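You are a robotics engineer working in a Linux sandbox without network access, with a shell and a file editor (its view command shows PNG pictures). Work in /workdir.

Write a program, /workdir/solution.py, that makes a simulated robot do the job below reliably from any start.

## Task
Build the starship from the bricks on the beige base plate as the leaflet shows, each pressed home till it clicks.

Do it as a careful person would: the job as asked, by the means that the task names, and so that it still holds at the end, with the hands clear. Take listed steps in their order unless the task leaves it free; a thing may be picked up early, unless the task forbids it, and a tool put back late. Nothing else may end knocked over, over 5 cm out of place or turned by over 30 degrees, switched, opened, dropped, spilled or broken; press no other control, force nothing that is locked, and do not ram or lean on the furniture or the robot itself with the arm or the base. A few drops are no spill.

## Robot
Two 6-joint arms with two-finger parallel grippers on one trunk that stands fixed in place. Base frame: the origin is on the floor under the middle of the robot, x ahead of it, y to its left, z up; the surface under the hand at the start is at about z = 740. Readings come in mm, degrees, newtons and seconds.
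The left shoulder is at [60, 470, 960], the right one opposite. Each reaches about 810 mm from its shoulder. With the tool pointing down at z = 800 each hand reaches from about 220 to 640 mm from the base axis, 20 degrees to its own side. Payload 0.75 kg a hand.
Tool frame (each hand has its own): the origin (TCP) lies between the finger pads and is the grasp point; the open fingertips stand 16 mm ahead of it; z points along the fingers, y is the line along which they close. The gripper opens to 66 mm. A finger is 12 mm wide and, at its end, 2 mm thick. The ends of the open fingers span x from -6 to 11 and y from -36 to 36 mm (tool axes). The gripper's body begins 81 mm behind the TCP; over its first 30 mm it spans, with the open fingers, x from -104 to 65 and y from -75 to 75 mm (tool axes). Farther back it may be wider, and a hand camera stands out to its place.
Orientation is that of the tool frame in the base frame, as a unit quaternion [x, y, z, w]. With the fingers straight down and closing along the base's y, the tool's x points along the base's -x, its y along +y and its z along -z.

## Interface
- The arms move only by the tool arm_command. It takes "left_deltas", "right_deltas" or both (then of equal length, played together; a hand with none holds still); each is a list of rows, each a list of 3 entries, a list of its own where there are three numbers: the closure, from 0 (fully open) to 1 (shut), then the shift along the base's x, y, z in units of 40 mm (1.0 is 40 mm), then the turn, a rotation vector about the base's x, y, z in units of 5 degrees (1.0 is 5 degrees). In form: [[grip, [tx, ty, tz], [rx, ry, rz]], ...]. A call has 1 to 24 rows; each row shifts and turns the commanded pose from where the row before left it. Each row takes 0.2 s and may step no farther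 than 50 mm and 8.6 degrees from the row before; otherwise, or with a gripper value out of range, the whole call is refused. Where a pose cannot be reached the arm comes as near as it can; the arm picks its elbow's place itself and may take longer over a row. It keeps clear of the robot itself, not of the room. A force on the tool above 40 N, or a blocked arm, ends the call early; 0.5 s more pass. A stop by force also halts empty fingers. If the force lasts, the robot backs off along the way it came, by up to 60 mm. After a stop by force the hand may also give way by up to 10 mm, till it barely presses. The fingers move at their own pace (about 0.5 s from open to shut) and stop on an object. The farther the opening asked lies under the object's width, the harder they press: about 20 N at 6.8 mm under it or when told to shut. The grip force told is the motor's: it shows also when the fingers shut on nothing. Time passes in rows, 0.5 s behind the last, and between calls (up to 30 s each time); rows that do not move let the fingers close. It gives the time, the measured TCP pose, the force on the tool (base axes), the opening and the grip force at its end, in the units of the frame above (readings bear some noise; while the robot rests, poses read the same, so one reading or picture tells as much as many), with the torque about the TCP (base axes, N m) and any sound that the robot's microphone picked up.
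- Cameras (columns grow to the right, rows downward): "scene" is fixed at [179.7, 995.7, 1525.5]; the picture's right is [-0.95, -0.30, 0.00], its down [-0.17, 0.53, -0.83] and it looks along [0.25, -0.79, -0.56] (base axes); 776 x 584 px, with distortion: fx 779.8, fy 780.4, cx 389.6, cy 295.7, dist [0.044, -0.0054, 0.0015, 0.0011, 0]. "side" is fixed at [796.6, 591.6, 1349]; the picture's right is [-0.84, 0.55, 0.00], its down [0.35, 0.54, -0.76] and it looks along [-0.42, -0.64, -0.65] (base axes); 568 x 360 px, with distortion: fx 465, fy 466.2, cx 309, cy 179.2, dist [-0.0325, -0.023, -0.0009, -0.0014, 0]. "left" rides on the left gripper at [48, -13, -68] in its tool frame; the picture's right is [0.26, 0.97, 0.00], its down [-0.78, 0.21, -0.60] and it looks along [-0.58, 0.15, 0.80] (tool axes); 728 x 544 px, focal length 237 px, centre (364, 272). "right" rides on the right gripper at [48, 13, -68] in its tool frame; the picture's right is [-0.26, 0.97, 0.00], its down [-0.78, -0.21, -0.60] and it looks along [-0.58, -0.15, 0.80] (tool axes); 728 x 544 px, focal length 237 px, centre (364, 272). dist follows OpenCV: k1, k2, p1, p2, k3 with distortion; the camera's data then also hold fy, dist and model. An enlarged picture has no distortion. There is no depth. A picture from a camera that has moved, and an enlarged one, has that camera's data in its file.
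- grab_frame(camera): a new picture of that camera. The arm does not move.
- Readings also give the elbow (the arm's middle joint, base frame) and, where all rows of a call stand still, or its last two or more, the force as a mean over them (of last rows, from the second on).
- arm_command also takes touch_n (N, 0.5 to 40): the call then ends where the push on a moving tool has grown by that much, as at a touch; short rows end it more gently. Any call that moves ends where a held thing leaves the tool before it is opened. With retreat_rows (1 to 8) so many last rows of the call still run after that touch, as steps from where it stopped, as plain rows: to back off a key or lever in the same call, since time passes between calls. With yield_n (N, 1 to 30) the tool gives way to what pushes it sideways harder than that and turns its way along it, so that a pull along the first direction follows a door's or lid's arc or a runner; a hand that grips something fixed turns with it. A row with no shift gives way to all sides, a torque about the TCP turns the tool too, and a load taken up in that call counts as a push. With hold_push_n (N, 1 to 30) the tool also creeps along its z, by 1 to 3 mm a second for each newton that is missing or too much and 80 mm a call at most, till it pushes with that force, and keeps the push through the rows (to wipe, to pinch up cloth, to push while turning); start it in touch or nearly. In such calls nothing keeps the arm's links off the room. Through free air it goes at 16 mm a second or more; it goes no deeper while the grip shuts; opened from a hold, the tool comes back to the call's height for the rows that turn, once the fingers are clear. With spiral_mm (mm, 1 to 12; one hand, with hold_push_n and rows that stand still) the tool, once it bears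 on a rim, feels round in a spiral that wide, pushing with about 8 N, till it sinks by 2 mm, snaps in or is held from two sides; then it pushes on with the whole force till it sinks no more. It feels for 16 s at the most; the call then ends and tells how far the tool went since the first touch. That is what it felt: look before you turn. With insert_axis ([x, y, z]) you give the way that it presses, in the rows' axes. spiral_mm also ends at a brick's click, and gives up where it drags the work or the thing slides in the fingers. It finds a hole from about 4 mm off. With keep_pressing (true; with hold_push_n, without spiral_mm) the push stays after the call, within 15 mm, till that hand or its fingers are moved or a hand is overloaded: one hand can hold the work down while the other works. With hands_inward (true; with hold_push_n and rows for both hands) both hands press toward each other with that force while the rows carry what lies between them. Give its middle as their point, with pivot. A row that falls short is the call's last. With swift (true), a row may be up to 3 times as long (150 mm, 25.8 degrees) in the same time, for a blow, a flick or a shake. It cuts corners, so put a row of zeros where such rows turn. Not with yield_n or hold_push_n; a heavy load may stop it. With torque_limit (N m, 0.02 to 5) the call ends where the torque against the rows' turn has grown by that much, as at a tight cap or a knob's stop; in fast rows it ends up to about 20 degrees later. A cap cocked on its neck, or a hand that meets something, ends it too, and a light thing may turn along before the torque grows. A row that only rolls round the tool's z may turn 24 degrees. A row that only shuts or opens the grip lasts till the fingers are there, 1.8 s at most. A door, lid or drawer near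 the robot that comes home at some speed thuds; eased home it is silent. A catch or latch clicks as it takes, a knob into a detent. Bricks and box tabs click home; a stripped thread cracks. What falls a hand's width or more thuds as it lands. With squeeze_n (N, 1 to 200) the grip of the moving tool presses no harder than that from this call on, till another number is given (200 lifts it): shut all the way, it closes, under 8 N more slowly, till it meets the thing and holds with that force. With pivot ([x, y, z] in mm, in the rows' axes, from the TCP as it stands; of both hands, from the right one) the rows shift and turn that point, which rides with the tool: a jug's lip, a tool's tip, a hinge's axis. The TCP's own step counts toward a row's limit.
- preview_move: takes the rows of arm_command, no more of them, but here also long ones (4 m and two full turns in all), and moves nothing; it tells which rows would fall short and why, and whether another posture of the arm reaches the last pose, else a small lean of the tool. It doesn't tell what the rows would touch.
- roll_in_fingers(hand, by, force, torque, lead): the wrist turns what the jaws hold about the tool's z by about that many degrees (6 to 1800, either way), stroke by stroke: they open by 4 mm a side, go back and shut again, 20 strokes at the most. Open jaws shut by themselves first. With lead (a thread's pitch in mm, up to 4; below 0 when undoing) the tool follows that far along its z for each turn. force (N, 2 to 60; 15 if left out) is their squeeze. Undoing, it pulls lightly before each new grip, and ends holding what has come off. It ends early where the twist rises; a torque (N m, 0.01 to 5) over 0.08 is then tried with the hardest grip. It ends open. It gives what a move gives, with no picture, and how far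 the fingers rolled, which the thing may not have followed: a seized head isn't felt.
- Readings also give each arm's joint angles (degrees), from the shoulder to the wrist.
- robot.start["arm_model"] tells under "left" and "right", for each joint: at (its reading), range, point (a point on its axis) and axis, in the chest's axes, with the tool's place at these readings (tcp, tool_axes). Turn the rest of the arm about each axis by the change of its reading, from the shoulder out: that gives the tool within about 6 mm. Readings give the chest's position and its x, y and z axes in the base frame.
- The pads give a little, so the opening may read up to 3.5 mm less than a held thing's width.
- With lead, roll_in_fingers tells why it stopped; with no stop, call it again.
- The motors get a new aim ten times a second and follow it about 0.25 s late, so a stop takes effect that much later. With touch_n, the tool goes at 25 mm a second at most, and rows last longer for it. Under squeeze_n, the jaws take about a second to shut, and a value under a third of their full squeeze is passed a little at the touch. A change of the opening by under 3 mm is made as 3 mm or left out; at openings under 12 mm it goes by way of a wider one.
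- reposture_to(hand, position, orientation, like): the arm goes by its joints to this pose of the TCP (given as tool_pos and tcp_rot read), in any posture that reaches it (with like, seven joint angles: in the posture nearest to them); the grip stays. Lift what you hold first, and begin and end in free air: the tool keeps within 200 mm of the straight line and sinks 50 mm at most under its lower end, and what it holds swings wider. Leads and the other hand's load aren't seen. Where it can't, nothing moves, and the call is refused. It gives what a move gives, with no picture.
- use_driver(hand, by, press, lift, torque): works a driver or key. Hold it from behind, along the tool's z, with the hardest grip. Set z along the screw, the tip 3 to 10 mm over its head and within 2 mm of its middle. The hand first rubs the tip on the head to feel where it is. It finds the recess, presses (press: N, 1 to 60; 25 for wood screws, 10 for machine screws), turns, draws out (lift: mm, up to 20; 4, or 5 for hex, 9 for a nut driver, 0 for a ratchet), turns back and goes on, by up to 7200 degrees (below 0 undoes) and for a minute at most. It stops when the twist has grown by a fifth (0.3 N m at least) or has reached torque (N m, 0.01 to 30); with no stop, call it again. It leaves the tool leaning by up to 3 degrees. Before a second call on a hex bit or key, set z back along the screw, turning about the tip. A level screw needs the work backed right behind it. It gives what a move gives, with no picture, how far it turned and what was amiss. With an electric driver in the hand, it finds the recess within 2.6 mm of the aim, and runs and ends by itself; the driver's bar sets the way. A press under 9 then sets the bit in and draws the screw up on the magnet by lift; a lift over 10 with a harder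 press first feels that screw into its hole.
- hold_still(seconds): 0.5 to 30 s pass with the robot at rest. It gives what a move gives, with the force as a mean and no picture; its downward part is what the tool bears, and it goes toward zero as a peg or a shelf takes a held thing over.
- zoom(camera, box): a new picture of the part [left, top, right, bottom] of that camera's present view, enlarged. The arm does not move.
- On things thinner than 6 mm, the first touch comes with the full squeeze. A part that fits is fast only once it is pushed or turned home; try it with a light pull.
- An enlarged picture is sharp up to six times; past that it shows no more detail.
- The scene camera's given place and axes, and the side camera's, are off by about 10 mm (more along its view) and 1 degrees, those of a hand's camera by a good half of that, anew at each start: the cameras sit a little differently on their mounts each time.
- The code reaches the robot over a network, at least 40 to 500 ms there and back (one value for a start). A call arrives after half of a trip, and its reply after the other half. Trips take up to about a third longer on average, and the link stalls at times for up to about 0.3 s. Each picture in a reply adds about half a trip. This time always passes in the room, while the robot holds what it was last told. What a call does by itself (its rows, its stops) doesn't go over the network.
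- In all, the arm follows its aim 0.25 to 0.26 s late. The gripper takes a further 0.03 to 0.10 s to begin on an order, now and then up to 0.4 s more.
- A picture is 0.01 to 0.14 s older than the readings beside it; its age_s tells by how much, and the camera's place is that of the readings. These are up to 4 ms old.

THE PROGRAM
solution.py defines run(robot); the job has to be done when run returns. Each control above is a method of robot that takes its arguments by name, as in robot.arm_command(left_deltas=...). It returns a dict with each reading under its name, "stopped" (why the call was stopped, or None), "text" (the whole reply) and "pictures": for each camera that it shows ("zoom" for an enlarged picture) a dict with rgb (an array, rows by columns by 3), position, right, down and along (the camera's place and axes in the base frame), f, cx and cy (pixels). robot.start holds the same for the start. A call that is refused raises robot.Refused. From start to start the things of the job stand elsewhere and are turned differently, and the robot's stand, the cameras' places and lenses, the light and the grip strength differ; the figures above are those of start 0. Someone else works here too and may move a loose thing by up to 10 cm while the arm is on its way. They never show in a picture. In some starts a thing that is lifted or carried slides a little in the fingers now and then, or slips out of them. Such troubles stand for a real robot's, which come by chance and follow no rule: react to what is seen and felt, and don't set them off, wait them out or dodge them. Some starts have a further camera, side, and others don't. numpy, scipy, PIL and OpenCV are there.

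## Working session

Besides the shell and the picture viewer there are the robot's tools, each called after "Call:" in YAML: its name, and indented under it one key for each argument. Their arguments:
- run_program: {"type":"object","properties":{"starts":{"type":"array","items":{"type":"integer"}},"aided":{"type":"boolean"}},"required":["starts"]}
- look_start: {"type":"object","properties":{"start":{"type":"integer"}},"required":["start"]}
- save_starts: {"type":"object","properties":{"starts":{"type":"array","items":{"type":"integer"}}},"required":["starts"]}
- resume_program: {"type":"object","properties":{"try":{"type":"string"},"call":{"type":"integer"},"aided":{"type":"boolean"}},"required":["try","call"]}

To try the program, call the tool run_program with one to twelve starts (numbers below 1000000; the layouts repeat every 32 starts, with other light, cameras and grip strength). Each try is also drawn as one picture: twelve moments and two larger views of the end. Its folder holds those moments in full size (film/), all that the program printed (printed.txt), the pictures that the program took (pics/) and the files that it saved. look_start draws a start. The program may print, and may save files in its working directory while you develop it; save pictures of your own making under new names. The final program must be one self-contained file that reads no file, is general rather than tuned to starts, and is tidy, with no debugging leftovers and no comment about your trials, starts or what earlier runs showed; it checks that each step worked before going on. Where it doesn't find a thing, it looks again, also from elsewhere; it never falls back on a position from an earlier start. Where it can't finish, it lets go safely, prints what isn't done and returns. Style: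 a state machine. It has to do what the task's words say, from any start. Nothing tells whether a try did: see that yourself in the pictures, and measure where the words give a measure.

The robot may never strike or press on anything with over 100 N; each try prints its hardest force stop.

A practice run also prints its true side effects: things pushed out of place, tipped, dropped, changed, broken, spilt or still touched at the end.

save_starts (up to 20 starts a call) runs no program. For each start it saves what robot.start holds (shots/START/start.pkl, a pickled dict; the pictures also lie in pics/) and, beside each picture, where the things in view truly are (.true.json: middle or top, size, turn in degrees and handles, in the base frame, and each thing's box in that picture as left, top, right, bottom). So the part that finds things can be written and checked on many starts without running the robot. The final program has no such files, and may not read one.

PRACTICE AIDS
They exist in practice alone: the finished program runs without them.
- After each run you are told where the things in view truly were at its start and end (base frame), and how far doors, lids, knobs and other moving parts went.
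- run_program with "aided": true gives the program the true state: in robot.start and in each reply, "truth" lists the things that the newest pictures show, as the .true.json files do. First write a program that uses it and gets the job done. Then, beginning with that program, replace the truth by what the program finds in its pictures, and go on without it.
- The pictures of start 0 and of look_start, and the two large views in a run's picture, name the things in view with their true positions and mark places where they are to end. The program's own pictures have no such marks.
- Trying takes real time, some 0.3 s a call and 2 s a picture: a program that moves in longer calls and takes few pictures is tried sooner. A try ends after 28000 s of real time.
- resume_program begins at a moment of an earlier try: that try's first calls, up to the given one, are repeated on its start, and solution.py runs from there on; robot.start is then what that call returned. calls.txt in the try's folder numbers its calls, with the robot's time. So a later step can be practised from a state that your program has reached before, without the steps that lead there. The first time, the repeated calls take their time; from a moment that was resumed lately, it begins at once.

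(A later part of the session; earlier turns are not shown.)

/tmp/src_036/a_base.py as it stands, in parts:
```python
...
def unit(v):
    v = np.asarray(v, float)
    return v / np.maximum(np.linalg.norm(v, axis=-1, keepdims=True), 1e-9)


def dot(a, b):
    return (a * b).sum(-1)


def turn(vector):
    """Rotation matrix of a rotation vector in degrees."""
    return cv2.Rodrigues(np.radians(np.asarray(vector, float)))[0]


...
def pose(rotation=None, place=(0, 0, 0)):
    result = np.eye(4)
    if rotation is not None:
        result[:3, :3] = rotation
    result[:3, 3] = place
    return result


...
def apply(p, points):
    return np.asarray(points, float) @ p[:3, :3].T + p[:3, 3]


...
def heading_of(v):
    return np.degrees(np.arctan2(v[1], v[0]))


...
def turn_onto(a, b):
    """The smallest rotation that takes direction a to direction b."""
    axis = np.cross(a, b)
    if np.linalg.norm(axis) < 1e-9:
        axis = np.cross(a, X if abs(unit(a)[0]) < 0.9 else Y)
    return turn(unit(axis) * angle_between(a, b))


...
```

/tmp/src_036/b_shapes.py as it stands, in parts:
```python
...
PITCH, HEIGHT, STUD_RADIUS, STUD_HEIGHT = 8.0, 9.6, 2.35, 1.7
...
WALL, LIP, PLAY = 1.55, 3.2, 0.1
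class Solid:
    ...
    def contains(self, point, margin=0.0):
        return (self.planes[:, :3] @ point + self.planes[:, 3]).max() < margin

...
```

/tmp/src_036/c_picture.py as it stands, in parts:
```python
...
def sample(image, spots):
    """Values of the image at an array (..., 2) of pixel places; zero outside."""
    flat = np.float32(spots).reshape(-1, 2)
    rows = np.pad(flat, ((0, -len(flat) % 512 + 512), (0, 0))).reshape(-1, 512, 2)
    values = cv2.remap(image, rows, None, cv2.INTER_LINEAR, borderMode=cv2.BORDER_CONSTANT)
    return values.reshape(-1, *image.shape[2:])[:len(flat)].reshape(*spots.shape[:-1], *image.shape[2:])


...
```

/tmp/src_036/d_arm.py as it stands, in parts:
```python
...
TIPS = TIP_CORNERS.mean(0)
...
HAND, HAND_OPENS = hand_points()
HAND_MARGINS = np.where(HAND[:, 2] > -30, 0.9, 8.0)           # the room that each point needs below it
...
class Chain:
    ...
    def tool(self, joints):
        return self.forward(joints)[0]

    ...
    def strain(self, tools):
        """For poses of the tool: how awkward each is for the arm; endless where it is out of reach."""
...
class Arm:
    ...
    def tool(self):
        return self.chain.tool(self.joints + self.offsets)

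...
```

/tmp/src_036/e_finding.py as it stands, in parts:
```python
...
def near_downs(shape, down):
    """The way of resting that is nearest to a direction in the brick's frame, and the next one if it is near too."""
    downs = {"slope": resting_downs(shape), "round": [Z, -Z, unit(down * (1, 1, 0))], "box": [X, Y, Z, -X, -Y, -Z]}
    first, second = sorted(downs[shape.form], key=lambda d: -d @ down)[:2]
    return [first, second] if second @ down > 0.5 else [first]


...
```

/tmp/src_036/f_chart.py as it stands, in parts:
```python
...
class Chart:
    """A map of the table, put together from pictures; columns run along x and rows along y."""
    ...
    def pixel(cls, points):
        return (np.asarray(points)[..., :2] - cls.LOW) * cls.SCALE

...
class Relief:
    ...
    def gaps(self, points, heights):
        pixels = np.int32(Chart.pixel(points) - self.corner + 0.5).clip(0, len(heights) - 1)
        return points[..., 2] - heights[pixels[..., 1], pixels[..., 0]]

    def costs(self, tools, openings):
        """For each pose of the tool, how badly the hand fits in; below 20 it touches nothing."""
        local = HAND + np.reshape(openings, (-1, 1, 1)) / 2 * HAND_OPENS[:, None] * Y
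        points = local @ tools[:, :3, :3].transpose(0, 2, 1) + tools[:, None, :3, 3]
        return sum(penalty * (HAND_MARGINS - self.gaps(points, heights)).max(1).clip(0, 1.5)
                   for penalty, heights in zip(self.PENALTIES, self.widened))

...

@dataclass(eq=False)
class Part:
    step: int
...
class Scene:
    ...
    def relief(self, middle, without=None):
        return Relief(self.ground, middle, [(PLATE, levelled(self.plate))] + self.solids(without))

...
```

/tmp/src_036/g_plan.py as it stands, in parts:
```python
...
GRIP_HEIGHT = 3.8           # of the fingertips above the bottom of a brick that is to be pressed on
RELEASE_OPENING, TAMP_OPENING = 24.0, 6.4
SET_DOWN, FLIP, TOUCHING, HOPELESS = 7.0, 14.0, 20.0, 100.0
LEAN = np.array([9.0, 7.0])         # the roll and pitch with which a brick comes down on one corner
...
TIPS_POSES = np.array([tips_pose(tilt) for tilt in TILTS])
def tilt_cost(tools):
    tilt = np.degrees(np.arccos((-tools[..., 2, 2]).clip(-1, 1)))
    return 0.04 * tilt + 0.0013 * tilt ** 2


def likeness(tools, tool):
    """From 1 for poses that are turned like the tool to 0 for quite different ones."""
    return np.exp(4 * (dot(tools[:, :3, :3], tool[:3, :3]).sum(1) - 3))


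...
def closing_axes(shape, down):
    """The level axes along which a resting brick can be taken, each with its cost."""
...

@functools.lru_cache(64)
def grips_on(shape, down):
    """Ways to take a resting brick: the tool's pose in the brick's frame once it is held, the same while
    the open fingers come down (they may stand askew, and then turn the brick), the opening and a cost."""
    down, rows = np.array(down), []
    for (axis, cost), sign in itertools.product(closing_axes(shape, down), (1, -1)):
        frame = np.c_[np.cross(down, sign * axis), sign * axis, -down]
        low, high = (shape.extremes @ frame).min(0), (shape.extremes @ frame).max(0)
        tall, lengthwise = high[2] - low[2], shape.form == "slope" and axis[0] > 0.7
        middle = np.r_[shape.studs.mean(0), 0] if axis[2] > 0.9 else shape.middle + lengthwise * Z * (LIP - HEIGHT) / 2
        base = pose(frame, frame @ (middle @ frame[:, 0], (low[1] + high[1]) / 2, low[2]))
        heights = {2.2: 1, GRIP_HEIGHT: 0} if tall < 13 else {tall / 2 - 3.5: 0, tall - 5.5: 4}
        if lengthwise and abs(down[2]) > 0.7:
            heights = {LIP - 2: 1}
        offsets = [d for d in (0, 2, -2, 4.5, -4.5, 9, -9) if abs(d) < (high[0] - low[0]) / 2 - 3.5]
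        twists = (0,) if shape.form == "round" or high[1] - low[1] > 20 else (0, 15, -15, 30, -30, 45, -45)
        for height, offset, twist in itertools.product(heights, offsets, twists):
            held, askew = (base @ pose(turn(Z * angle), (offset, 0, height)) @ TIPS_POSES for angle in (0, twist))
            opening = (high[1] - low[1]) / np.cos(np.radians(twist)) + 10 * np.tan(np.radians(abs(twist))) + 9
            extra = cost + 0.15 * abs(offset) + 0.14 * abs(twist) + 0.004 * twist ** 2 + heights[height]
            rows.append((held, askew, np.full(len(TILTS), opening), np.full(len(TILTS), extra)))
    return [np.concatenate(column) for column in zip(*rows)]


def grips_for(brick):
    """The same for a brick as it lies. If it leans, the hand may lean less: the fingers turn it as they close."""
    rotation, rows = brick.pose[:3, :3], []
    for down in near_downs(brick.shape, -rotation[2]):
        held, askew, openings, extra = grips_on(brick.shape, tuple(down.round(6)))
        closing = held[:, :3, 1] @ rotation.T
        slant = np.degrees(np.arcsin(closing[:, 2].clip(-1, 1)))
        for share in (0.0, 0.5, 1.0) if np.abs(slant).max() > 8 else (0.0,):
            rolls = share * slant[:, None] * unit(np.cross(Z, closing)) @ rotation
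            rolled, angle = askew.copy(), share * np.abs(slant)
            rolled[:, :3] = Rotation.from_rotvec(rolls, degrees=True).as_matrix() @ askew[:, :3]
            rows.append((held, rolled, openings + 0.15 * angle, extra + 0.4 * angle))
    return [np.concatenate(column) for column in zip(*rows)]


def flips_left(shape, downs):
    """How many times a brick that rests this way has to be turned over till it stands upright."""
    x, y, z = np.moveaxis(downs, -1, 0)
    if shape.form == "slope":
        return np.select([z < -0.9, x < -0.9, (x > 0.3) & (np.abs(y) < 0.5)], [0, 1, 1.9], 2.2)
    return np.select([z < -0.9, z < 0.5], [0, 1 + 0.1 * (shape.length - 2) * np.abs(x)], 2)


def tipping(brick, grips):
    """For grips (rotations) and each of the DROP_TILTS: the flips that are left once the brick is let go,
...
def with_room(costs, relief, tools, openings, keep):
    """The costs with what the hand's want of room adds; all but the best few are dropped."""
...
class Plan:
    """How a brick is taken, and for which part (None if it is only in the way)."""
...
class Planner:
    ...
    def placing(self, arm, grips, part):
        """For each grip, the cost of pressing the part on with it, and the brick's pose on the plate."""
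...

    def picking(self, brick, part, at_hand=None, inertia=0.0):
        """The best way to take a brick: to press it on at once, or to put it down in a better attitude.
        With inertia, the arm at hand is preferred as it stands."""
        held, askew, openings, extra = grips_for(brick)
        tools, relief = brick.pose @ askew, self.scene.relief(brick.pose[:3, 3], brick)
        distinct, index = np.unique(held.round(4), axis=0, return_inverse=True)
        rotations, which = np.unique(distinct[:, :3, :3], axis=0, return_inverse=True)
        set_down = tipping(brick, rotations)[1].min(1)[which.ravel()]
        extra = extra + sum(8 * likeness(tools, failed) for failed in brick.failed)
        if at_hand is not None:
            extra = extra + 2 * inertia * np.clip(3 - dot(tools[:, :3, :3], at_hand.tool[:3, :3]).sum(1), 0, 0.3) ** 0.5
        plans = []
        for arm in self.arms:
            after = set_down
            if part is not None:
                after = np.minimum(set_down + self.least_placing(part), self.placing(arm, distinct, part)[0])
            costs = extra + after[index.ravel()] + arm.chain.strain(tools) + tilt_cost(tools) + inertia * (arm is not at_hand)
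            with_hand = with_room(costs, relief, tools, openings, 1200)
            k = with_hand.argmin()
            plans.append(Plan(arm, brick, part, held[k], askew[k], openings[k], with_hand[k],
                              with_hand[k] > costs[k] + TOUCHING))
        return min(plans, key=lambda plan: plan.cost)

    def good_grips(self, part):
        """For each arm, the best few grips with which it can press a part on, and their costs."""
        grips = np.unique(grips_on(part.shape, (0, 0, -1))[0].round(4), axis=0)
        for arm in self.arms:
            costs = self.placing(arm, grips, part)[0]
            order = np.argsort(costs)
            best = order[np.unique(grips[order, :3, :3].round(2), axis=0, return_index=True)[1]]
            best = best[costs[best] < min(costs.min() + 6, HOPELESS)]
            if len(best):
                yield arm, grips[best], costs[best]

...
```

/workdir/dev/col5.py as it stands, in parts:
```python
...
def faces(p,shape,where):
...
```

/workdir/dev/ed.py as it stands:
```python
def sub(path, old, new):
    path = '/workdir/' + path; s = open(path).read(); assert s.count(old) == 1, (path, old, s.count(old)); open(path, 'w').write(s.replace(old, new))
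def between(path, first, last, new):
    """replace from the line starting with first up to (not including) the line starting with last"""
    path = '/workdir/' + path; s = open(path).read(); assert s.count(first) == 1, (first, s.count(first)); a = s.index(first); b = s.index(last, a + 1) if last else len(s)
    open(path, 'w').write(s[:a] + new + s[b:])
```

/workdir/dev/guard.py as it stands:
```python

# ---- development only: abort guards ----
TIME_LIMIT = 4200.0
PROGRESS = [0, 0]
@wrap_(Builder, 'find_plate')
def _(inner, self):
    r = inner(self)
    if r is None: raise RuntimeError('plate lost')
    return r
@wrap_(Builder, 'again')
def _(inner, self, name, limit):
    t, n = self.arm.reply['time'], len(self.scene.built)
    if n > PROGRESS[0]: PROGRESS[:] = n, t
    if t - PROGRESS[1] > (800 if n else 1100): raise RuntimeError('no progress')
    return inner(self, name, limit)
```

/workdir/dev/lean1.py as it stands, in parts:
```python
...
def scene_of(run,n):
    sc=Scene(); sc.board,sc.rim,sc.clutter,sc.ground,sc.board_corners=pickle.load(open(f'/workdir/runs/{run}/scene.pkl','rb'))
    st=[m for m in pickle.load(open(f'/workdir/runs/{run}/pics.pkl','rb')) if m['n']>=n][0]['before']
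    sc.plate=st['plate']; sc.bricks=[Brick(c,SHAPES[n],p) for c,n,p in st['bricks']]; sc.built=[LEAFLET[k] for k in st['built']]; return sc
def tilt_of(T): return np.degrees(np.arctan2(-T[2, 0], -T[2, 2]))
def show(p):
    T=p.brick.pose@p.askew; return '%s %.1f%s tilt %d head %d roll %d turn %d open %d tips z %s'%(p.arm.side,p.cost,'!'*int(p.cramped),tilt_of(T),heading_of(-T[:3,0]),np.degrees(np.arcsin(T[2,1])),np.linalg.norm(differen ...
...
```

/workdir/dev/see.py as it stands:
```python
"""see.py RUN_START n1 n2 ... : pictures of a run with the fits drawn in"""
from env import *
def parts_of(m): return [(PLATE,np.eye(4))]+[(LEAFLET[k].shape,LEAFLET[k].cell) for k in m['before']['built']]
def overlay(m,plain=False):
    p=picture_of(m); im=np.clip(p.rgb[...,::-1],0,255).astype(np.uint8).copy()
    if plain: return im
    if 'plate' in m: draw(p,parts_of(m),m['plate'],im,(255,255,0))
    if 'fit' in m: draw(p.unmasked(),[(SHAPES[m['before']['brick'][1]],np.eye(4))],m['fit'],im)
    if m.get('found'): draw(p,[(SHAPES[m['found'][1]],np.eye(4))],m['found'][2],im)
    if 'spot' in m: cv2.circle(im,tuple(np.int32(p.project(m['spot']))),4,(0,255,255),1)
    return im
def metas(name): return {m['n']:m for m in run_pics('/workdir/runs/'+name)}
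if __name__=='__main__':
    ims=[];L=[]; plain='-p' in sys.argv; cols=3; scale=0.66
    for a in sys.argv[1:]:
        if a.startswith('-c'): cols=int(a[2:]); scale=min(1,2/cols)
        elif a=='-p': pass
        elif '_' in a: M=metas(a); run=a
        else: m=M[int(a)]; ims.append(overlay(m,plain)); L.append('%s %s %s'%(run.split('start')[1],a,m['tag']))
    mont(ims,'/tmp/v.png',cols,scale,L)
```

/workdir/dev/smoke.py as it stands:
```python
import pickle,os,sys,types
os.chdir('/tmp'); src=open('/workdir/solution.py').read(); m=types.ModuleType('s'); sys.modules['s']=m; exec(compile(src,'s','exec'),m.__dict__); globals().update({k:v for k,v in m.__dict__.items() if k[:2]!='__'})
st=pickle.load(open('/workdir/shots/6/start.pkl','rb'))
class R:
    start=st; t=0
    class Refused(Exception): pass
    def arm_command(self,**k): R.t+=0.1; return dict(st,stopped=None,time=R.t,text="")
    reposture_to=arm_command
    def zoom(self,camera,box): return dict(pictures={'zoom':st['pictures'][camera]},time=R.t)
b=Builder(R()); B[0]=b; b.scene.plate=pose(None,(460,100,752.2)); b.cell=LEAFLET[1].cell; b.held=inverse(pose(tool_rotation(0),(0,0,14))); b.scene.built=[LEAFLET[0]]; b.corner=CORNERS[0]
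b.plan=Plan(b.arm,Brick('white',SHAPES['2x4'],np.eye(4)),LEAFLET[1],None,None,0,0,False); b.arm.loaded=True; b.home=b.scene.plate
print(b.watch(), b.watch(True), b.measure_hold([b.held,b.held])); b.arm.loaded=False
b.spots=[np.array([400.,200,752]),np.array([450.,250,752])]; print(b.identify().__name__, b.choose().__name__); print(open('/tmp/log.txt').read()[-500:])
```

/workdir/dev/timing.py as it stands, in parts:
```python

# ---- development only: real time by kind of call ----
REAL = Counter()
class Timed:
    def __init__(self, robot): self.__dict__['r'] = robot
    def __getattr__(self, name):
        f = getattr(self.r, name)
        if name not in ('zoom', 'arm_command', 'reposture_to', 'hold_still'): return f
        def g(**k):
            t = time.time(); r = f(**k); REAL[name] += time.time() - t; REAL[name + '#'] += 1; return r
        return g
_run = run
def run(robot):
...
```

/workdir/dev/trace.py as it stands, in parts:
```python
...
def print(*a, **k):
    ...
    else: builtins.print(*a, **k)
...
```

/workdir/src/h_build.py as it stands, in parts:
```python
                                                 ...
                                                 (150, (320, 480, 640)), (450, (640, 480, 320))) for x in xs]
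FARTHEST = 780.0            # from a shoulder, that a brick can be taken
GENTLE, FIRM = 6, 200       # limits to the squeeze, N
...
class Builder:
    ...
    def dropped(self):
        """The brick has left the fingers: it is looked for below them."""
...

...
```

```bash
cd /workdir/dev; cat > /tmp/t3.py <<'E'
import sys; sys.path.insert(0,'/workdir/dev')
from lean1 import *
def detail(sc,b,top=12):
    held, askew, openings, extra = grips_for(b); tools=b.pose@askew; rel=sc.relief(b.pose[:3,3],b)
    print(b.pose.round(2), sc.board_corners[:,:2].round().tolist(), len(tools))
    rows=[]
    for arm in arms:
        s=arm.chain.strain(tools); idx=np.flatnonzero(np.isfinite(s))
        if not len(idx): continue
        local = HAND + openings[idx].reshape(-1,1,1)/2*HAND_OPENS[:,None]*Y
        pts = local @ tools[idx,:3,:3].transpose(0,2,1)+tools[idx,None,:3,3]
        pen=HAND_MARGINS-rel.gaps(pts,rel.widened[0])
        for j,i in enumerate(idx):
            k=pen[j].argmax(); rows.append((pen[j,k],arm.side,s[i],extra[i],tilt_of(tools[i]),heading_of(-tools[i][:3,0]),np.degrees(np.arcsin(tools[i][2,1])),openings[i],HAND[k].round().tolist(),pts[j,k].round().tolist()))
    rows.sort(key=lambda r:max(r[0],0)*10+r[2]+r[3])
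    for r in rows[:top]: print('pen %.1f %s strain %.1f extra %.1f tilt %d head %d roll %d open %d'%r[:8],r[8:])
if __name__=='__main__':
    sc=scene_of('036_start112',1544); detail(sc,[b for b in sc.bricks][0])
    sc=scene_of('036_start112',1563); detail(sc,[b for b in sc.bricks][0])
    g=sc.ground; 
    for y in (-60,-30,0): print(y,[int(sample(g,Chart.pixel([[x,y]]))[0]) for x in range(590,720,6)])
E
python3 /tmp/t3.py; python3 see.py -c3 036_start112 114 1543 1558; cp /tmp/v.png /tmp/a.png; python3 -c "
import cv2,numpy as np
a=cv2.imread('/tmp/a.png'); b=cv2.imread('/workdir/shots/16/pics/000_scene.png'); print(a.shape,b.shape)
w=max(a.shape[1],b.shape[1]); cv2.imwrite('/tmp/v.png',np.vstack([np.pad(i,((0,0),(0,w-i.shape[1]),(0,0))) for i in (a,b)]))"
```

```text
[[ -0.47  -0.63   0.62 608.17]
 [  0.8   -0.6   -0.01 -32.6 ]
 [  0.38   0.49   0.79 752.13]
 [  0.     0.     0.     1.  ]] [[337.0, -365.0], [339.0, 279.0], [605.0, -365.0], [607.0, 278.0]] 7884
pen 3.1 right strain 31.4 extra 26.4 tilt 31 head -14 roll 17 open 45 ([10.0, -6.0, 7.0], [603.0, -64.0, 747.0])
pen 3.7 right strain 30.6 extra 26.1 tilt 31 head -14 roll 17 open 45 ([9.0, -5.0, 10.0], [604.0, -61.0, 746.0])
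pen 4.2 right strain 29.7 extra 26.4 tilt 31 head -14 roll 17 open 45 ([9.0, -3.0, 12.0], [604.0, -58.0, 746.0])
pen 4.3 right strain 28.7 extra 26.8 tilt 31 head -14 roll 17 open 45 ([8.0, -3.0, 14.0], [604.0, -55.0, 746.0])
pen 4.2 right strain 32.6 extra 26.8 tilt 31 head -14 roll 17 open 45 ([10.0, -6.0, 7.0], [605.0, -65.0, 746.0])
pen 5.1 right strain 31.6 extra 27.1 tilt 31 head -14 roll 17 open 45 ([9.0, -5.0, 10.0], [603.0, -60.0, 745.0])
pen 5.7 right strain 30.8 extra 27.4 tilt 31 head -14 roll 17 open 45 ([9.0, -3.0, 12.0], [604.0, -57.0, 744.0])
pen 5.8 right strain 29.7 extra 27.8 tilt 31 head -14 roll 17 open 45 ([8.0, -3.0, 14.0], [604.0, -55.0, 744.0])
pen 6.0 right strain 32.5 extra 27.4 tilt 31 head -14 roll 17 open 45 ([9.0, -5.0, 10.0], [605.0, -62.0, 744.0])
[[ -0.21  -0.98  -0.   616.44]
 [  0.98  -0.21   0.   -18.62]
 [ -0.    -0.     1.   744.8 ]
 [  0.     0.     0.     1.  ]] [[337.0, -365.0], [339.0, 279.0], [605.0, -365.0], [607.0, 278.0]] 2628
pen 6.1 right strain 29.9 extra 15.1 tilt 44 head 57 roll 0 open 41 ([8.0, 0.0, 16.0], [601.0, -13.0, 744.0])
pen 6.1 right strain 31.9 extra 14.7 tilt 44 head 57 roll 0 open 41 ([8.0, 0.0, 16.0], [600.0, -11.0, 744.0])
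pen 7.7 right strain 31.3 extra 16.1 tilt 44 head 57 roll 0 open 41 ([8.0, 0.0, 16.0], [601.0, -13.0, 742.0])
pen 12.1 right strain 21.3 extra 15.1 tilt 49 head 57 roll 0 open 41 ([66.0, -38.0, -55.0], [601.0, -122.0, 745.0])
pen 12.1 right strain 22.9 extra 14.7 tilt 49 head 57 roll 0 open 41 ([66.0, -38.0, -55.0], [600.0, -119.0, 745.0])
pen 12.1 right strain 24.2 extra 14.4 tilt 49 head 57 roll 0 open 41 ([66.0, -38.0, -55.0], [600.0, -117.0, 745.0])
pen 12.1 right strain 25.5 extra 14.7 tilt 49 head 57 roll 0 open 41 ([66.0, -38.0, -55.0], [599.0, -115.0, 745.0])
pen 12.1 right strain 27.1 extra 15.1 tilt 49 head 57 roll 0 open 41 ([66.0, -38.0, -55.0], [599.0, -113.0, 745.0])
pen 13.7 right strain 22.8 extra 16.1 tilt 49 head 57 roll 0 open 41 ([66.0, -38.0, -55.0], [601.0, -122.0, 743.0])
pen 13.7 right strain 24.3 extra 15.7 tilt 49 head 57 roll 0 open 41 ([66.0, -38.0, -55.0], [600.0, -119.0, 743.0])
pen 13.7 right strain 25.6 extra 15.4 tilt 49 head 57 roll 0 open 41 ([66.0, -38.0, -55.0], [600.0, -117.0, 743.0])
pen 13.7 right strain 26.9 extra 15.7 tilt 49 head 57 roll 0 open 41 ([66.0, -38.0, -55.0], [599.0, -115.0, 743.0])
-60 [749, 749, 749, 740, 740, 740, 740, 740, 740, 743, 751, 759, 768, 774, 780, 786, 792, 797, 788, 780, 772, 763]
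-30 [749, 749, 749, 740, 740, 740, 740, 740, 740, 740, 740, 740, 740, 749, 757, 765, 774, 782, 786, 778, 770, 761]
0 [749, 749, 749, 740, 740, 740, 740, 740, 740, 740, 745, 752, 757, 763, 769, 777, 785, 793, 801, 800, 794, 790]
(362, 1455, 3) (584, 776, 3)
```

View /tmp/v.png

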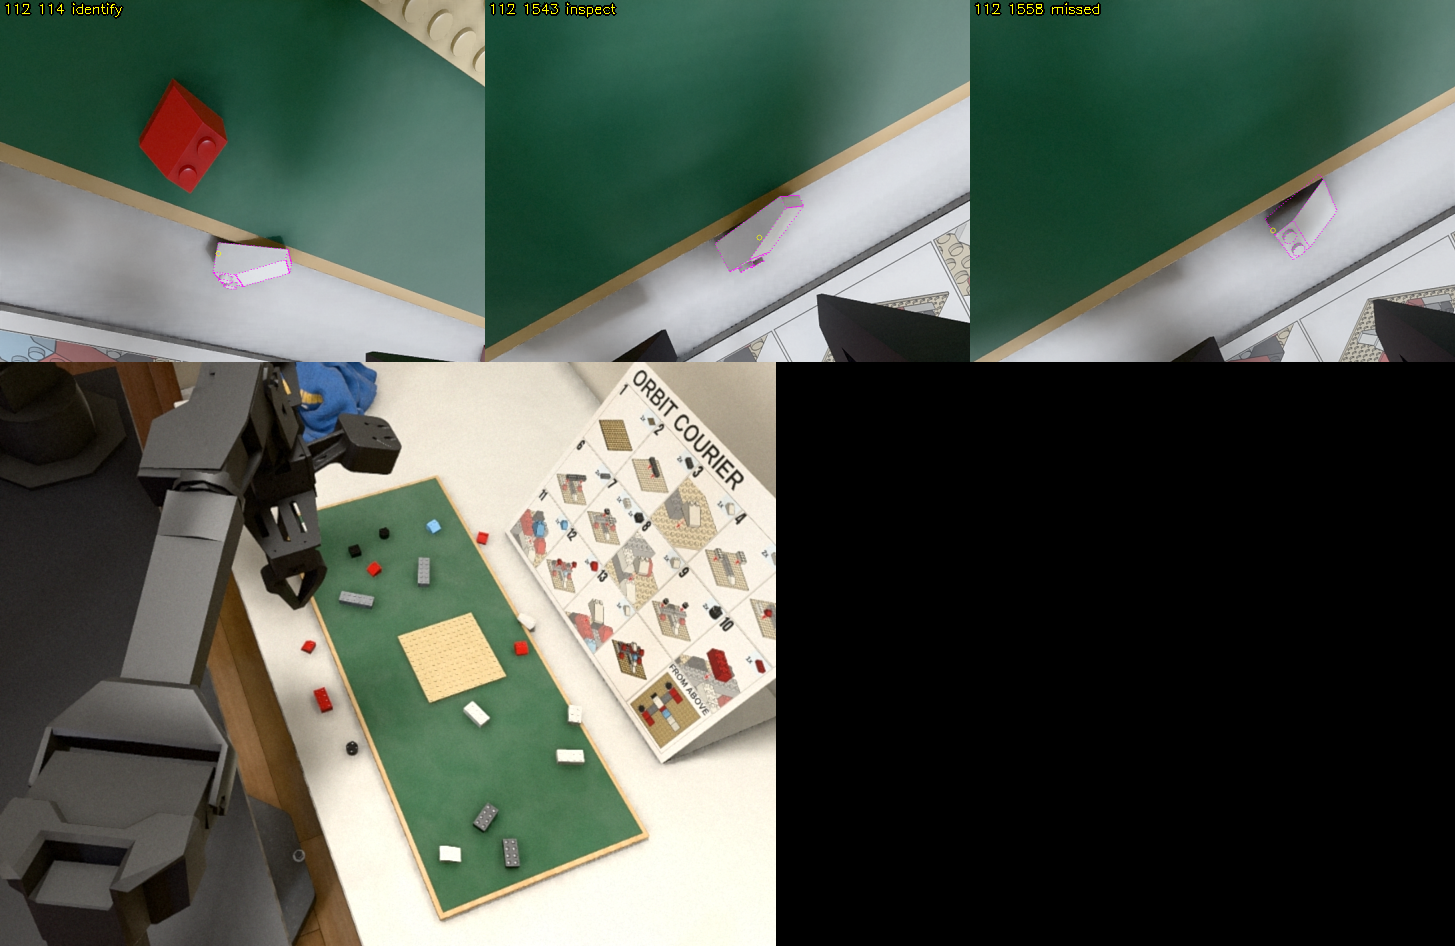

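```bash
cd /workdir; cat src/a_base.py src/b_shapes.py
```

```text
import functools
import itertools
from collections import Counter
from dataclasses import dataclass, field

import cv2
import numpy as np
from scipy.optimize import least_squares
from scipy.spatial import ConvexHull
from scipy.spatial.transform import Rotation

# ---------------------------------------------------------------------------
# Poses (4 x 4 matrices, mm) and angles (degrees)
# ---------------------------------------------------------------------------

X, Y, Z = np.eye(3)


def unit(v):
    v = np.asarray(v, float)
    return v / np.maximum(np.linalg.norm(v, axis=-1, keepdims=True), 1e-9)


def dot(a, b):
    return (a * b).sum(-1)


def turn(vector):
    """Rotation matrix of a rotation vector in degrees."""
    return cv2.Rodrigues(np.radians(np.asarray(vector, float)))[0]


def turn_of(rotation):
    """Rotation vector, in degrees, of a rotation matrix."""
    return Rotation.from_matrix(rotation).as_rotvec(degrees=True)


def pose(rotation=None, place=(0, 0, 0)):
    result = np.eye(4)
    if rotation is not None:
        result[:3, :3] = rotation
    result[:3, 3] = place
    return result


def inverse(p):
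    return pose(p[:3, :3].T, -p[:3, :3].T @ p[:3, 3])


def apply(p, points):
    return np.asarray(points, float) @ p[:3, :3].T + p[:3, 3]


def nudged(p, step):
    """The pose shifted by step[:3] and turned about its own origin by step[3:], in the outer axes."""
    return pose(turn(step[3:]) @ p[:3, :3], p[:3, 3] + step[:3])


def shifted(p, shift):
    return pose(p[:3, :3], p[:3, 3] + shift)


def difference(a, b):
    """The step that nudges pose b onto pose a."""
    return np.r_[a[:3, 3] - b[:3, 3], turn_of(a[:3, :3] @ b[:3, :3].T)]


def heading_of(v):
    return np.degrees(np.arctan2(v[1], v[0]))


def angle_between(a, b):
    return np.degrees(np.arccos(np.clip(unit(a) @ unit(b), -1, 1)))


def wrap(angle):
    return (angle + 180) % 360 - 180


def turn_onto(a, b):
    """The smallest rotation that takes direction a to direction b."""
    axis = np.cross(a, b)
    if np.linalg.norm(axis) < 1e-9:
        axis = np.cross(a, X if abs(unit(a)[0]) < 0.9 else Y)
    return turn(unit(axis) * angle_between(a, b))


def tool_rotation(heading, tilt=0.0):
    """Fingers down and tilted toward the heading, closing across it."""
    return turn(Z * heading) @ turn(-Y * tilt) @ np.diag([-1.0, 1.0, -1.0])


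# ---------------------------------------------------------------------------
# Shapes: the edges that a camera can see of a brick, the plate or a finger
# ---------------------------------------------------------------------------

PITCH, HEIGHT, STUD_RADIUS, STUD_HEIGHT = 8.0, 9.6, 2.35, 1.7
PLATE_STUDS, PLATE_THICKNESS = 14, 3.2
WALL, LIP, PLAY = 1.55, 3.2, 0.1


class Solid:
    """A convex body with studs on top, and points along its edges."""

    def __init__(self, corners, studs=(), smooth=False, spacing=1.0):
        self.corners = np.array(corners, float)
        self.low, self.high = self.corners.min(0), self.corners.max(0)
        self.studs = np.array(studs, float).reshape(-1, 2)
        self.smooth = smooth
        hull = ConvexHull(self.corners)
        self.planes = np.unique(hull.equations.round(6), axis=0)
        self.rows = []
        for s, (simplex, around) in enumerate(zip(hull.simplices, hull.neighbors)):
            for k, other in enumerate(around):
                first, second = hull.equations[[s, other], :3]
                if other > s and first @ second < 0.97:
                    self.add_line(*self.corners[np.delete(simplex, k)], first, second, spacing)
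        top = self.high[2]
        for x, y in self.studs:
            self.add_circle((x, y, top + STUD_HEIGHT), STUD_RADIUS, Z)
            self.add_circle((x, y, top), STUD_RADIUS, Z, hollow=True)
        self.gather()

    def add_line(self, a, b, first, second, spacing=1.0, detail=False):
        a, b = np.array(a, float), np.array(b, float)
        length = np.linalg.norm(b - a)
        count = max(1, round(length / spacing))
        for t in (np.arange(count) + 0.5) / count:
            self.rows.append([*(a + t * (b - a)), *(b - a) / length, *first, *second, length / count, False, detail])

    def add_circle(self, middle, radius, facing, hollow=False, walled=True, count=12):
        for a in np.arange(count) * 2 * np.pi / count:
            out = np.array([np.cos(a), np.sin(a), 0])
            self.rows.append([*(middle + radius * out), -out[1], out[0], 0, *facing, *(out if walled else facing),
                              2 * np.pi * radius / count, hollow, True])

    def gather(self):
        rows = np.array(self.rows, float)
        self.points, self.tangents, self.first, self.second = (rows[:, k:k + 3] for k in (0, 3, 6, 9))
        self.lengths, self.hollow, self.detail = rows[:, 12], rows[:, 13] > 0, rows[:, 14] > 0

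    def hides(self, eye, points, margin=0.0):
        """Which of the points lie behind this body, seen from the eye (all in its own frame)."""
        normals, offsets = self.planes[:, :3], self.planes[:, 3] - margin
        at_point, at_eye = points @ normals.T + offsets + 0.05, normals @ eye + offsets + 0.05
        crossing = at_point / np.where(np.abs(at_point - at_eye) < 1e-9, 1e-9, at_point - at_eye)
        enter = np.where(at_point > at_eye, crossing, 0).max(1).clip(min=0)
        leave = np.where(at_point <= at_eye, crossing, 1).min(1).clip(max=1)
        return enter < leave

    def faces_met(self, eye, rays):
        """The normal of the face that each ray from the eye meets first."""
        normals, rates = self.planes[:, :3], rays @ self.planes[:, :3].T
        entries = -(normals @ eye + self.planes[:, 3]) / np.minimum(rates, -1e-9)
        return normals[np.where(rates < 0, entries, -np.inf).argmax(1)]

    def contains(self, point, margin=0.0):
        return (self.planes[:, :3] @ point + self.planes[:, 3]).max() < margin

    def studs_hide(self, eye, points):
        """Which of the points lie behind one of the studs."""
        hidden = np.zeros(len(points), bool)
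        if not 0 < len(self.studs) <= 12:
            return hidden
        rays = eye - points
        rise = np.where(np.abs(rays[:, 2]) < 1e-6, 1e-6, rays[:, 2])
        for height in (0.5, 1.1, STUD_HEIGHT - 0.05):
            t = (self.high[2] + height - points[:, 2]) / rise
            spots = points[:, None, :2] + (t[:, None] * rays[:, :2])[:, None] - self.studs
            hidden |= (t > 0) & ((spots ** 2).sum(2).min(1) < (STUD_RADIUS - 0.1) ** 2)
        return hidden

    def edges(self, eye):
        """Points, tangents, weights and 'is a detail' of the edges that face the eye (in the body's frame)."""
        rays = unit(eye - self.points)
        a, b = (self.first * rays).sum(1), (self.second * rays).sum(1)
        seen = np.where(self.hollow, np.minimum(a, b) > 0.15, np.maximum(a, b) > 0.03)
        seen[seen] = ~(self.hides(eye, self.points[seen]) | self.studs_hide(eye, self.points[seen]))
        far_rim_of_stud = self.detail & (b < 0) & (a > 0.3)
        weights = self.lengths * np.linalg.norm(np.cross(self.tangents, rays), axis=1)
        weights *= np.where(far_rim_of_stud, 0.4, 1.0)
        found = self.points[seen], self.tangents[seen], weights[seen], self.detail[seen]
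        reach = np.linalg.norm(eye[:2])
        if not self.smooth or reach < 2 * self.high[0]:
            return found
        angles = np.arctan2(eye[1], eye[0]) + np.array([-1, 1]) * np.arccos(self.high[0] / reach)
        flanks = np.array([[self.high[0] * np.cos(t), self.high[0] * np.sin(t), z]
                           for t in angles for z in np.linspace(self.low[2] + 0.6, self.high[2] - 0.6, 8)])
        extra = flanks, np.tile(Z, (16, 1)), np.full(16, 1.2 * reach / np.linalg.norm(eye)), np.zeros(16, bool)
        return tuple(np.concatenate(pair) for pair in zip(found, extra))


def box_corners(low, high):
    return np.array(list(itertools.product(*zip(low, high))), float)


def stud_grid(along, across):
    return [((i - (along - 1) / 2) * PITCH, (j - (across - 1) / 2) * PITCH)
            for i in range(along) for j in range(across)]


def complete(shape):
    """Adds the hull around a solid and its studs, and a sparse set of points on its edges."""
    top = shape.high[2] + STUD_HEIGHT
    caps = [(x + STUD_RADIUS * np.cos(a), y + STUD_RADIUS * np.sin(a), top)
            for x, y in shape.studs for a in np.arange(8) * np.pi / 4]
    hull = ConvexHull(np.vstack([shape.corners, caps]))
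    shape.extremes, shape.outer = hull.points[hull.vertices], np.unique(hull.equations.round(6), axis=0)
    shape.outline = np.vstack([shape.extremes, shape.points[~shape.detail]])
    return shape


def brick_shape(name, length, form):
    """A brick two studs wide. Its origin is the middle of its body; a slope falls toward +x."""
    x, y, z = length * PITCH / 2 - PLAY, PITCH - PLAY, HEIGHT / 2
    studs = stud_grid(length, 2)
    if form == "round":
        ring = np.arange(40) * np.pi / 20
        corners = [(y * np.cos(a), y * np.sin(a), h) for a in ring for h in (-z, z)]
    elif form == "slope":
        profile = [(-x, -z), (x, -z), (x, LIP - z), (PITCH - x - PLAY, z), (-x, z)]
        corners, studs = [(u, v, w) for u, w in profile for v in (-y, y)], studs[:2]
    else:
        corners = box_corners((-x, -y, -z), (x, y, z))
    shape = Solid(corners, studs, smooth=form == "round")
    if form == "round":
        shape.add_circle((0, 0, -z), y - WALL, -Z, walled=False, count=32)
    else:
        inner = np.array([(1, 1), (-1, 1), (-1, -1), (1, -1)]) * (x - WALL, y - WALL)
        for a, b in zip(inner, np.roll(inner, 1, axis=0)):
            shape.add_line((*a, -z), (*b, -z), -Z, -Z, detail=True)
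    for (u, _), radius in itertools.product(stud_grid(length - 1, 1), (3.25, STUD_RADIUS)):
        shape.add_circle((u, 0, -z), radius, -Z, walled=False)
    shape.gather()
    shape.name, shape.form, shape.length = name, form, length
    shape.symmetry = 1 if form == "slope" else 4 if length == 2 else 2
    shape.middle = X * (1.0 - length) * (form == "slope")
    shape.mass_centre = shape.middle + Z * (0.5 if form == "slope" else 1.7)
    return complete(shape)


SHAPES = {name: brick_shape(name, length, form) for name, length, form in (
    ("2x2", 2, "box"), ("2x3", 3, "box"), ("2x4", 4, "box"), ("2x6", 6, "box"),
    ("2x2 slope", 2, "slope"), ("2x3 slope", 3, "slope"), ("round", 2, "round"))}
PLATE_HALF = PLATE_STUDS * PITCH / 2 - PLAY
PLATE = complete(Solid(box_corners((-PLATE_HALF, -PLATE_HALF, -PLATE_THICKNESS), (PLATE_HALF, PLATE_HALF, 0)),
                       stud_grid(PLATE_STUDS, PLATE_STUDS)))
```

```bash
cd /workdir; grep -n "grips_for\|grips_on\|with_room" src/*.py dev/trace.py dev/guard.py dev/timing.py dev/snap.py dev/smoke.py dev/env.py; cat dev/env.py; cat dev/ed.py; cat build.sh
```

```text
src/g_plan.py:62:def grips_on(shape, down):
src/g_plan.py:85:def grips_for(brick):
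src/g_plan.py:89:        held, askew, openings, extra = grips_on(brick.shape, tuple(down.round(6)))
src/g_plan.py:131:def with_room(costs, relief, tools, openings, keep):
src/g_plan.py:219:        costs = with_room(costs, self.scene.relief(tools[0, :3, 3]), tools, RELEASE_OPENING, 500).reshape(len(cells), -1)
src/g_plan.py:246:        held, askew, openings, extra = grips_for(brick)
src/g_plan.py:260:            with_hand = with_room(costs, relief, tools, openings, 1200)
src/g_plan.py:268:        grips = np.unique(grips_on(part.shape, (0, 0, -1))[0].round(4), axis=0)
import glob, pickle, json, time, sys, os
for _f in sorted(glob.glob('/workdir/src/*.py')): exec(compile(open(_f).read(),_f,'exec'))
from data import load
from mont import mont
from truth import truth
np.set_printoptions(precision=2,suppress=True,linewidth=170)
def campose(c):
    return pose(Rotation.from_matrix(np.array([c['right'],c['down'],c['along']]).T).as_matrix(),c['position'])
def pic_of(e):
    c=e['cam']; return Picture(cv2.imread(e['file'])[...,::-1].copy(),c['f'],(c['cx']-0.5,c['cy']-0.5),campose(c))
def reading(e):
    h=e['side']; return pose(Rotation.from_quat(e['last'][h+'_tcp_rot']).as_matrix(),e['last'][h+'_tool_pos'])
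def draw(pic,parts,where,im=None,col=(255,0,255),blockers=(),gain=1):
    if im is None: im=np.clip(np.float32(pic.rgb[...,::-1])*gain,0,255).astype(np.uint8).copy()
    P=visible_edges(pic,parts,where,blockers)[0]
    for u in pic.project(apply(where,P)):
        x,y=np.round(u).astype(int)
        if 0<=x<im.shape[1] and 0<=y<im.shape[0]: im[y,x]=col; im[y,min(x+1,im.shape[1]-1)]=col
    return im
def run_pics(folder):
    metas=pickle.load(open(folder+'/pics.pkl','rb')); files=sorted(glob.glob(folder+'/pics/*_zoom.png'),key=lambda f:int(os.path.basename(f).split('_')[0]))
    for m,f in zip(metas,files): m['file']=f
    return metas
def picture_of(m):
    p=Picture(brightened(cv2.imread(m['file'])[...,::-1]),m['focal'],m['centre'],m['camera'])
    return p.without([apply(m["tool"],finger_corners(m["opening"],k,65.0)) for k in (-1,1)],0.5)
    for side in (-1,1):
        c=p.project(apply(m['tool'],finger_corners(m['opening'],side,45.0))); o=cv2.convexHull(np.int32(c.clip(-9999,9999)))
        cv2.fillConvexPoly(p.free,o,0); cv2.polylines(p.free,[o],True,0,int(p.focal/60)+1)
    return p
def fingers_of(m): return [(Solid(finger_corners(m['opening'],s,45.0),spacing=99),m['tool'],0.5) for s in (-1,1)]
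def shape_named(n):
    return next(s for s in SHAPES.values() if s.form+str(s.length)==n)
def sub(path, old, new):
    path = '/workdir/' + path; s = open(path).read(); assert s.count(old) == 1, (path, old, s.count(old)); open(path, 'w').write(s.replace(old, new))
def between(path, first, last, new):
    """replace from the line starting with first up to (not including) the line starting with last"""
    path = '/workdir/' + path; s = open(path).read(); assert s.count(first) == 1, (first, s.count(first)); a = s.index(first); b = s.index(last, a + 1) if last else len(s)
    open(path, 'w').write(s[:a] + new + s[b:])
#!/bin/bash
# usage: build.sh [dev files appended after src]
cd /workdir; cat src/*.py "$@" > solution.py; python3 -m py_compile solution.py && wc -l solution.py
```

```bash
cd /workdir/dev; cp -r /workdir/src /tmp/src_before_odd; python3 - <<'E'
from ed import *
sub('src/b_shapes.py','''    def contains(self, point, margin=0.0):
        return (self.planes[:, :3] @ point + self.planes[:, 3]).max() < margin
''','''    def contains(self, points, margin=0.0):
        return (points @ self.planes[:, :3].T + self.planes[:, 3]).max(-1) < margin
''')
between('src/g_plan.py','@functools.lru_cache(64)\ndef grips_on','def flips_left','''@functools.lru_cache(64)
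def usual_grips(shape, down):
    """Ways to hold a resting brick: the tool's poses in the brick's frame, the points that they hold, and costs."""
    down, rows = np.array(down), []
    for (axis, cost), sign in itertools.product(closing_axes(shape, down), (1, -1)):
        frame = np.c_[np.cross(down, sign * axis), sign * axis, -down]
        low, high = (shape.extremes @ frame).min(0), (shape.extremes @ frame).max(0)
        tall, lengthwise = high[2] - low[2], shape.form == "slope" and axis[0] > 0.7
        middle = np.r_[shape.studs.mean(0), 0] if axis[2] > 0.9 else shape.middle + lengthwise * Z * (LIP - HEIGHT) / 2
        base = pose(frame, frame @ (middle @ frame[:, 0], (low[1] + high[1]) / 2, low[2]))
        heights = {2.2: 1, GRIP_HEIGHT: 0} if tall < 13 else {tall / 2 - 3.5: 0, tall - 5.5: 4}
        if lengthwise and abs(down[2]) > 0.7:
            heights = {LIP - 2: 1}
        offsets = [d for d in (0, 2, -2, 4.5, -4.5, 9, -9) if abs(d) < (high[0] - low[0]) / 2 - 3.5]
        for height, offset in itertools.product(heights, offsets):
            hold = base @ pose(None, (offset, 0, height))
            rows += [(hold @ tips, hold[:3, 3], cost + 0.15 * abs(offset) + heights[height]) for tips in TIPS_POSES]
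    return [np.array(column) for column in zip(*rows)]


@functools.cache
def odd_grips(shape):
    """The same for want of room or reach: from any side, on any part of two opposite faces."""
    axes = [Z, -Z] + [turn(Z * angle) @ X for angle in range(0, 360, 30 if shape.form == "round" else 90)]
    grid, rows = np.mgrid[-26:27, 0:1, -26:27].reshape(3, -1).T, []
    for axis, spin in itertools.product(axes, range(0, 360, 10)):
        rotation, sides = turn_onto(Y, axis) @ turn(Y * spin), np.sort(shape.corners @ axis)[[0, -1]]
        across, along = grid[shape.contains((grid + sides[:, None, None] * Y) @ rotation.T, 0.3).all(0)].T[::2]
        for x, (depth, cost) in itertools.product(range(across.min() + 1, across.max(), 2), ((3, 18), (4.5, 10), (6.5, 6))):
            hold = rotation @ (x, STUD_HEIGHT / 2 * axis[2], along[np.abs(across - x) < 5].min() + depth)
            rows.append((pose(rotation, hold - rotation @ TIPS), hold, cost + 0.3 * np.linalg.norm(hold - shape.mass_centre)))
    return [np.array(column) for column in zip(*rows)]


def grips_for(brick, odd):
    """Ways to take a brick as it lies. The open fingers may come down twisted against it, and more level than it
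    is: they turn it as they close. Returns the grips, and for each way its grip's index, the pose in which the
    fingers come down, the opening and a cost."""
    shape, up, rows = brick.shape, brick.pose[2, :3], []
    sets = [odd_grips(shape)] if odd else [usual_grips(shape, tuple(down.round(6))) for down in near_downs(shape, -up)]
    held, holds, costs = (np.concatenate(column) for column in zip(*sets))
    held, holds, costs = (column[held[:, :3, 2] @ up < -0.4] for column in (held, holds, costs))
    closing = held[:, :3, 1]
    widths, slants = np.ptp(closing @ shape.extremes.T, axis=1), np.degrees(np.arcsin((closing @ up).clip(-1, 1)))
    most_twist = np.where(widths > 20, 15, 45) * (shape.form != "round")
    for share, twist in itertools.product((0.0, 0.5, 1.0), range(-45, 46, 15)):
        k = np.flatnonzero((abs(twist) <= most_twist) & (np.abs(slants) >= 8 * (share > 0)))
        if len(k):
            roll, askew = share * slants[k], held[k]
            turns = Rotation.from_rotvec(roll[:, None] * unit(np.cross(up, closing[k])), degrees=True).as_matrix()
            askew[:, :3, 3] -= holds[k]
            askew[:, :3] = turn(up * twist) @ turns @ askew[:, :3]
            askew[:, :3, 3] += holds[k]
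            openings = (widths[k] + 10 * np.sin(np.radians(abs(twist)))) / np.cos(np.radians(twist)) + 0.15 * np.abs(roll) + 9
            rows.append((k, askew, openings, costs[k] + 0.14 * abs(twist) + 0.004 * twist ** 2 + 0.4 * np.abs(roll)))
    return held, *(np.concatenate(column) for column in zip(*rows))


''')
between('src/g_plan.py','def with_room','@dataclass\nclass Plan','''def with_room(costs, relief, tools, openings):
    """The costs with what the hand's want of room adds; those that are far from the best are dropped."""
    order, result = np.argsort(costs), np.full(len(costs), np.inf)
    for chosen in np.split(order, range(500, len(order), 500)):
        chosen = chosen[costs[chosen] < min(result.min(), HOPELESS)]
        if len(chosen):
            result[chosen] = costs[chosen] + relief.costs(tools[chosen], np.broadcast_to(openings, len(costs))[chosen])
    return result


''')
sub('src/g_plan.py',"tools, RELEASE_OPENING, 500).reshape","tools, RELEASE_OPENING).reshape")
between('src/g_plan.py','    def picking(self','    def good_grips','''    def picking(self, brick, part, at_hand=None, inertia=0.0):
        """The best way to take a brick: to press it on at once, or to put it down in a better attitude.
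        With inertia, the arm at hand is preferred as it stands."""
        relief, plans = self.scene.relief(brick.pose[:3, 3], brick), []
        least_placing = 0 if part is None else self.least_placing(part)
        for odd in (False, True):
            held, index, askew, openings, extra = grips_for(brick, odd)
            rotations, which = np.unique(held[:, :3, :3].round(4), axis=0, return_inverse=True)
            set_down = tipping(brick, rotations)[1].min(1)[which.ravel()] + least_placing
            tools = brick.pose @ askew
            extra += tilt_cost(tools) + sum(8 * likeness(tools, failed) for failed in brick.failed)
            if at_hand is not None:
                extra += 2 * inertia * np.clip(3 - dot(tools[:, :3, :3], at_hand.tool[:3, :3]).sum(1), 0, 0.3) ** 0.5
            for arm in self.arms:
                after = set_down if odd or part is None else np.minimum(set_down, self.placing(arm, held, part)[0])
                costs = extra + after[index] + arm.chain.strain(tools) + inertia * (arm is not at_hand)
                with_hand = with_room(costs, relief, tools, openings)
                k = with_hand.argmin()
                plans.append(Plan(arm, brick, part, held[index[k]], askew[k], openings[k], with_hand[k],
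                                  with_hand[k] > costs[k] + TOUCHING))
            plan = min(plans, key=lambda plan: plan.cost)
            if plan.cost < AWKWARD and not plan.cramped:
                break
        return plan

''')
sub('src/g_plan.py',"SET_DOWN, FLIP, TOUCHING, HOPELESS = 7.0, 14.0, 20.0, 100.0","SET_DOWN, FLIP, TOUCHING, AWKWARD, HOPELESS = 7.0, 14.0, 20.0, 50.0, 100.0")
sub('src/g_plan.py',"grips = np.unique(grips_on(part.shape, (0, 0, -1))[0].round(4), axis=0)","grips = usual_grips(part.shape, (0, 0, -1))[0]")
sub('src/f_chart.py','''        return sum(penalty * (HAND_MARGINS - self.gaps(points, heights)).max(1).clip(0, 1.5)
                   for penalty, heights in zip(self.PENALTIES, self.widened))''','''        depths = np.array([(HAND_MARGINS - self.gaps(points, heights)).max(1) for heights in self.widened])
        return self.PENALTIES @ depths.clip(0, 1.5) + 5 * np.maximum(depths[0] - 1.5, 0)''')
sub('src/h_build.py',"FARTHEST = 780.0 ","FARTHEST = 790.0 ")
E
cat > /tmp/t4.py <<'E'
import sys; sys.path.insert(0,'/workdir/dev')
from lean1 import *
for run,n,sel in (('036_start112',1544,'2x3 slope'),('036_start112',1563,'2x3 slope'),('036_start112',1384,'2x2 slope'),('036_start113',1192,'2x4'),('036_start113',99,'2x4'),('036_start103',97,'2x2 slope'),('036_start77',105,'2x4'),('036_start66',105,'2x2 slope'),('035_start90',110,'round'),('036_start123',97,'2x2 slope')):
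    sc=scene_of(run,n); pl=Planner(sc,arms); b=max([b for b in sc.bricks if b.shape.name==sel],key=lambda b:b.pose[0,3]-0.3*abs(b.pose[1,3]) if sel!='round' else -b.pose[2,3])
    t=time.time(); p=pl.picking(b,None); print(run,n,b.colour,b.shape.name,b.pose[:3,3].round(),show(p).replace('np.float64',''),'axis',p.held[:3,1].round(1),'tips',apply(p.held,TIPS).round(1),'z',p.held[:3,2].round(1),'%.1fs'%(time.time()-t))
E
python3 /tmp/t4.py
```

```text
036_start112 1544 white 2x3 slope [608. -33. 752.] right 32.3 tilt 38 head 21 roll 11 turn 11 open 34 tips z [(745.8), (752.8)] axis [1. 0. 0.] tips [-0.   0.5  0.2] z [ 0.  -0.9 -0.3] 0.2s
036_start112 1563 white 2x3 slope [616. -19. 745.] right 137.7! tilt 44 head 57 roll 0 turn 45 open 41 tips z [(743.8), (743.8)] axis [0. 1. 0.] tips [-2.4  0.   2.5] z [ 0.7  0.  -0.7] 0.0s
036_start112 1384 red 2x2 slope [629. 121. 742.] left 74.4 tilt 40 head 13 roll 0 turn 45 open 41 tips z [(741.9), (741.9)] axis [ 0. -1.  0.] tips [-2.4 -0.   3.3] z [-0.6 -0.  -0.8] 0.2s
036_start113 1192 red 2x4 [641.  29. 754.] left 51.5 tilt 44 head -38 roll 0 turn 15 open 44 tips z [(752.8), (752.8)] axis [1. 0. 0.] tips [ 0.  -2.   2.5] z [ 0.  -0.7 -0.7] 0.2s
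036_start113 99 red 2x4 [641.  30. 754.] left 67.9 tilt 39 head -39 roll 0 turn 14 open 44 tips z [(751.3), (751.3)] axis [1. 0. 0.] tips [-0.   8.5  0.7] z [ 0.  -0.6 -0.8] 0.1s
036_start103 97 red 2x2 slope [628.  19. 748.] left 68.9 tilt 45 head -47 roll 0 turn 14 open 23 tips z [(750.3), (750.3)] axis [0. 0. 1.] tips [5.9 2.  0.8] z [-0.7  0.7  0. ] 0.0s
036_start77 105 dark grey 2x4 [634.  72. 746.] left 47.5 tilt 39 head -14 roll 0 turn 14 open 44 tips z [(742.6), (742.6)] axis [-1.  0.  0.] tips [0.  4.7 0.7] z [-0.  -0.6  0.8] 0.1s
036_start66 105 red 2x2 slope [721. 297. 745.] left 24.6 tilt 40 head -33 roll 0 turn 29 open 33 tips z [(743.8), (743.8)] axis [0. 1. 0.] tips [2.6 0.  2.2] z [ 0.6  0.  -0.8] 0.0s
035_start90 110 black round [310. 151. 745.] left 7.0 tilt 0 head -73 roll 0 turn 0 open 24 tips z [(743.8), (743.8)] axis [ 0.5 -0.9  0. ] tips [ 0. -0. -1.] z [ 0.  0. -1.] 0.1s
036_start123 97 red 2x2 slope [623. 104. 748.] left 53.1 tilt 39 head -67 roll 0 turn 0 open 20 tips z [(750.3), (750.3)] axis [0. 0. 1.] tips [-0.4 -5.6  0.8] z [0.6 0.8 0. ] 0.1s
```

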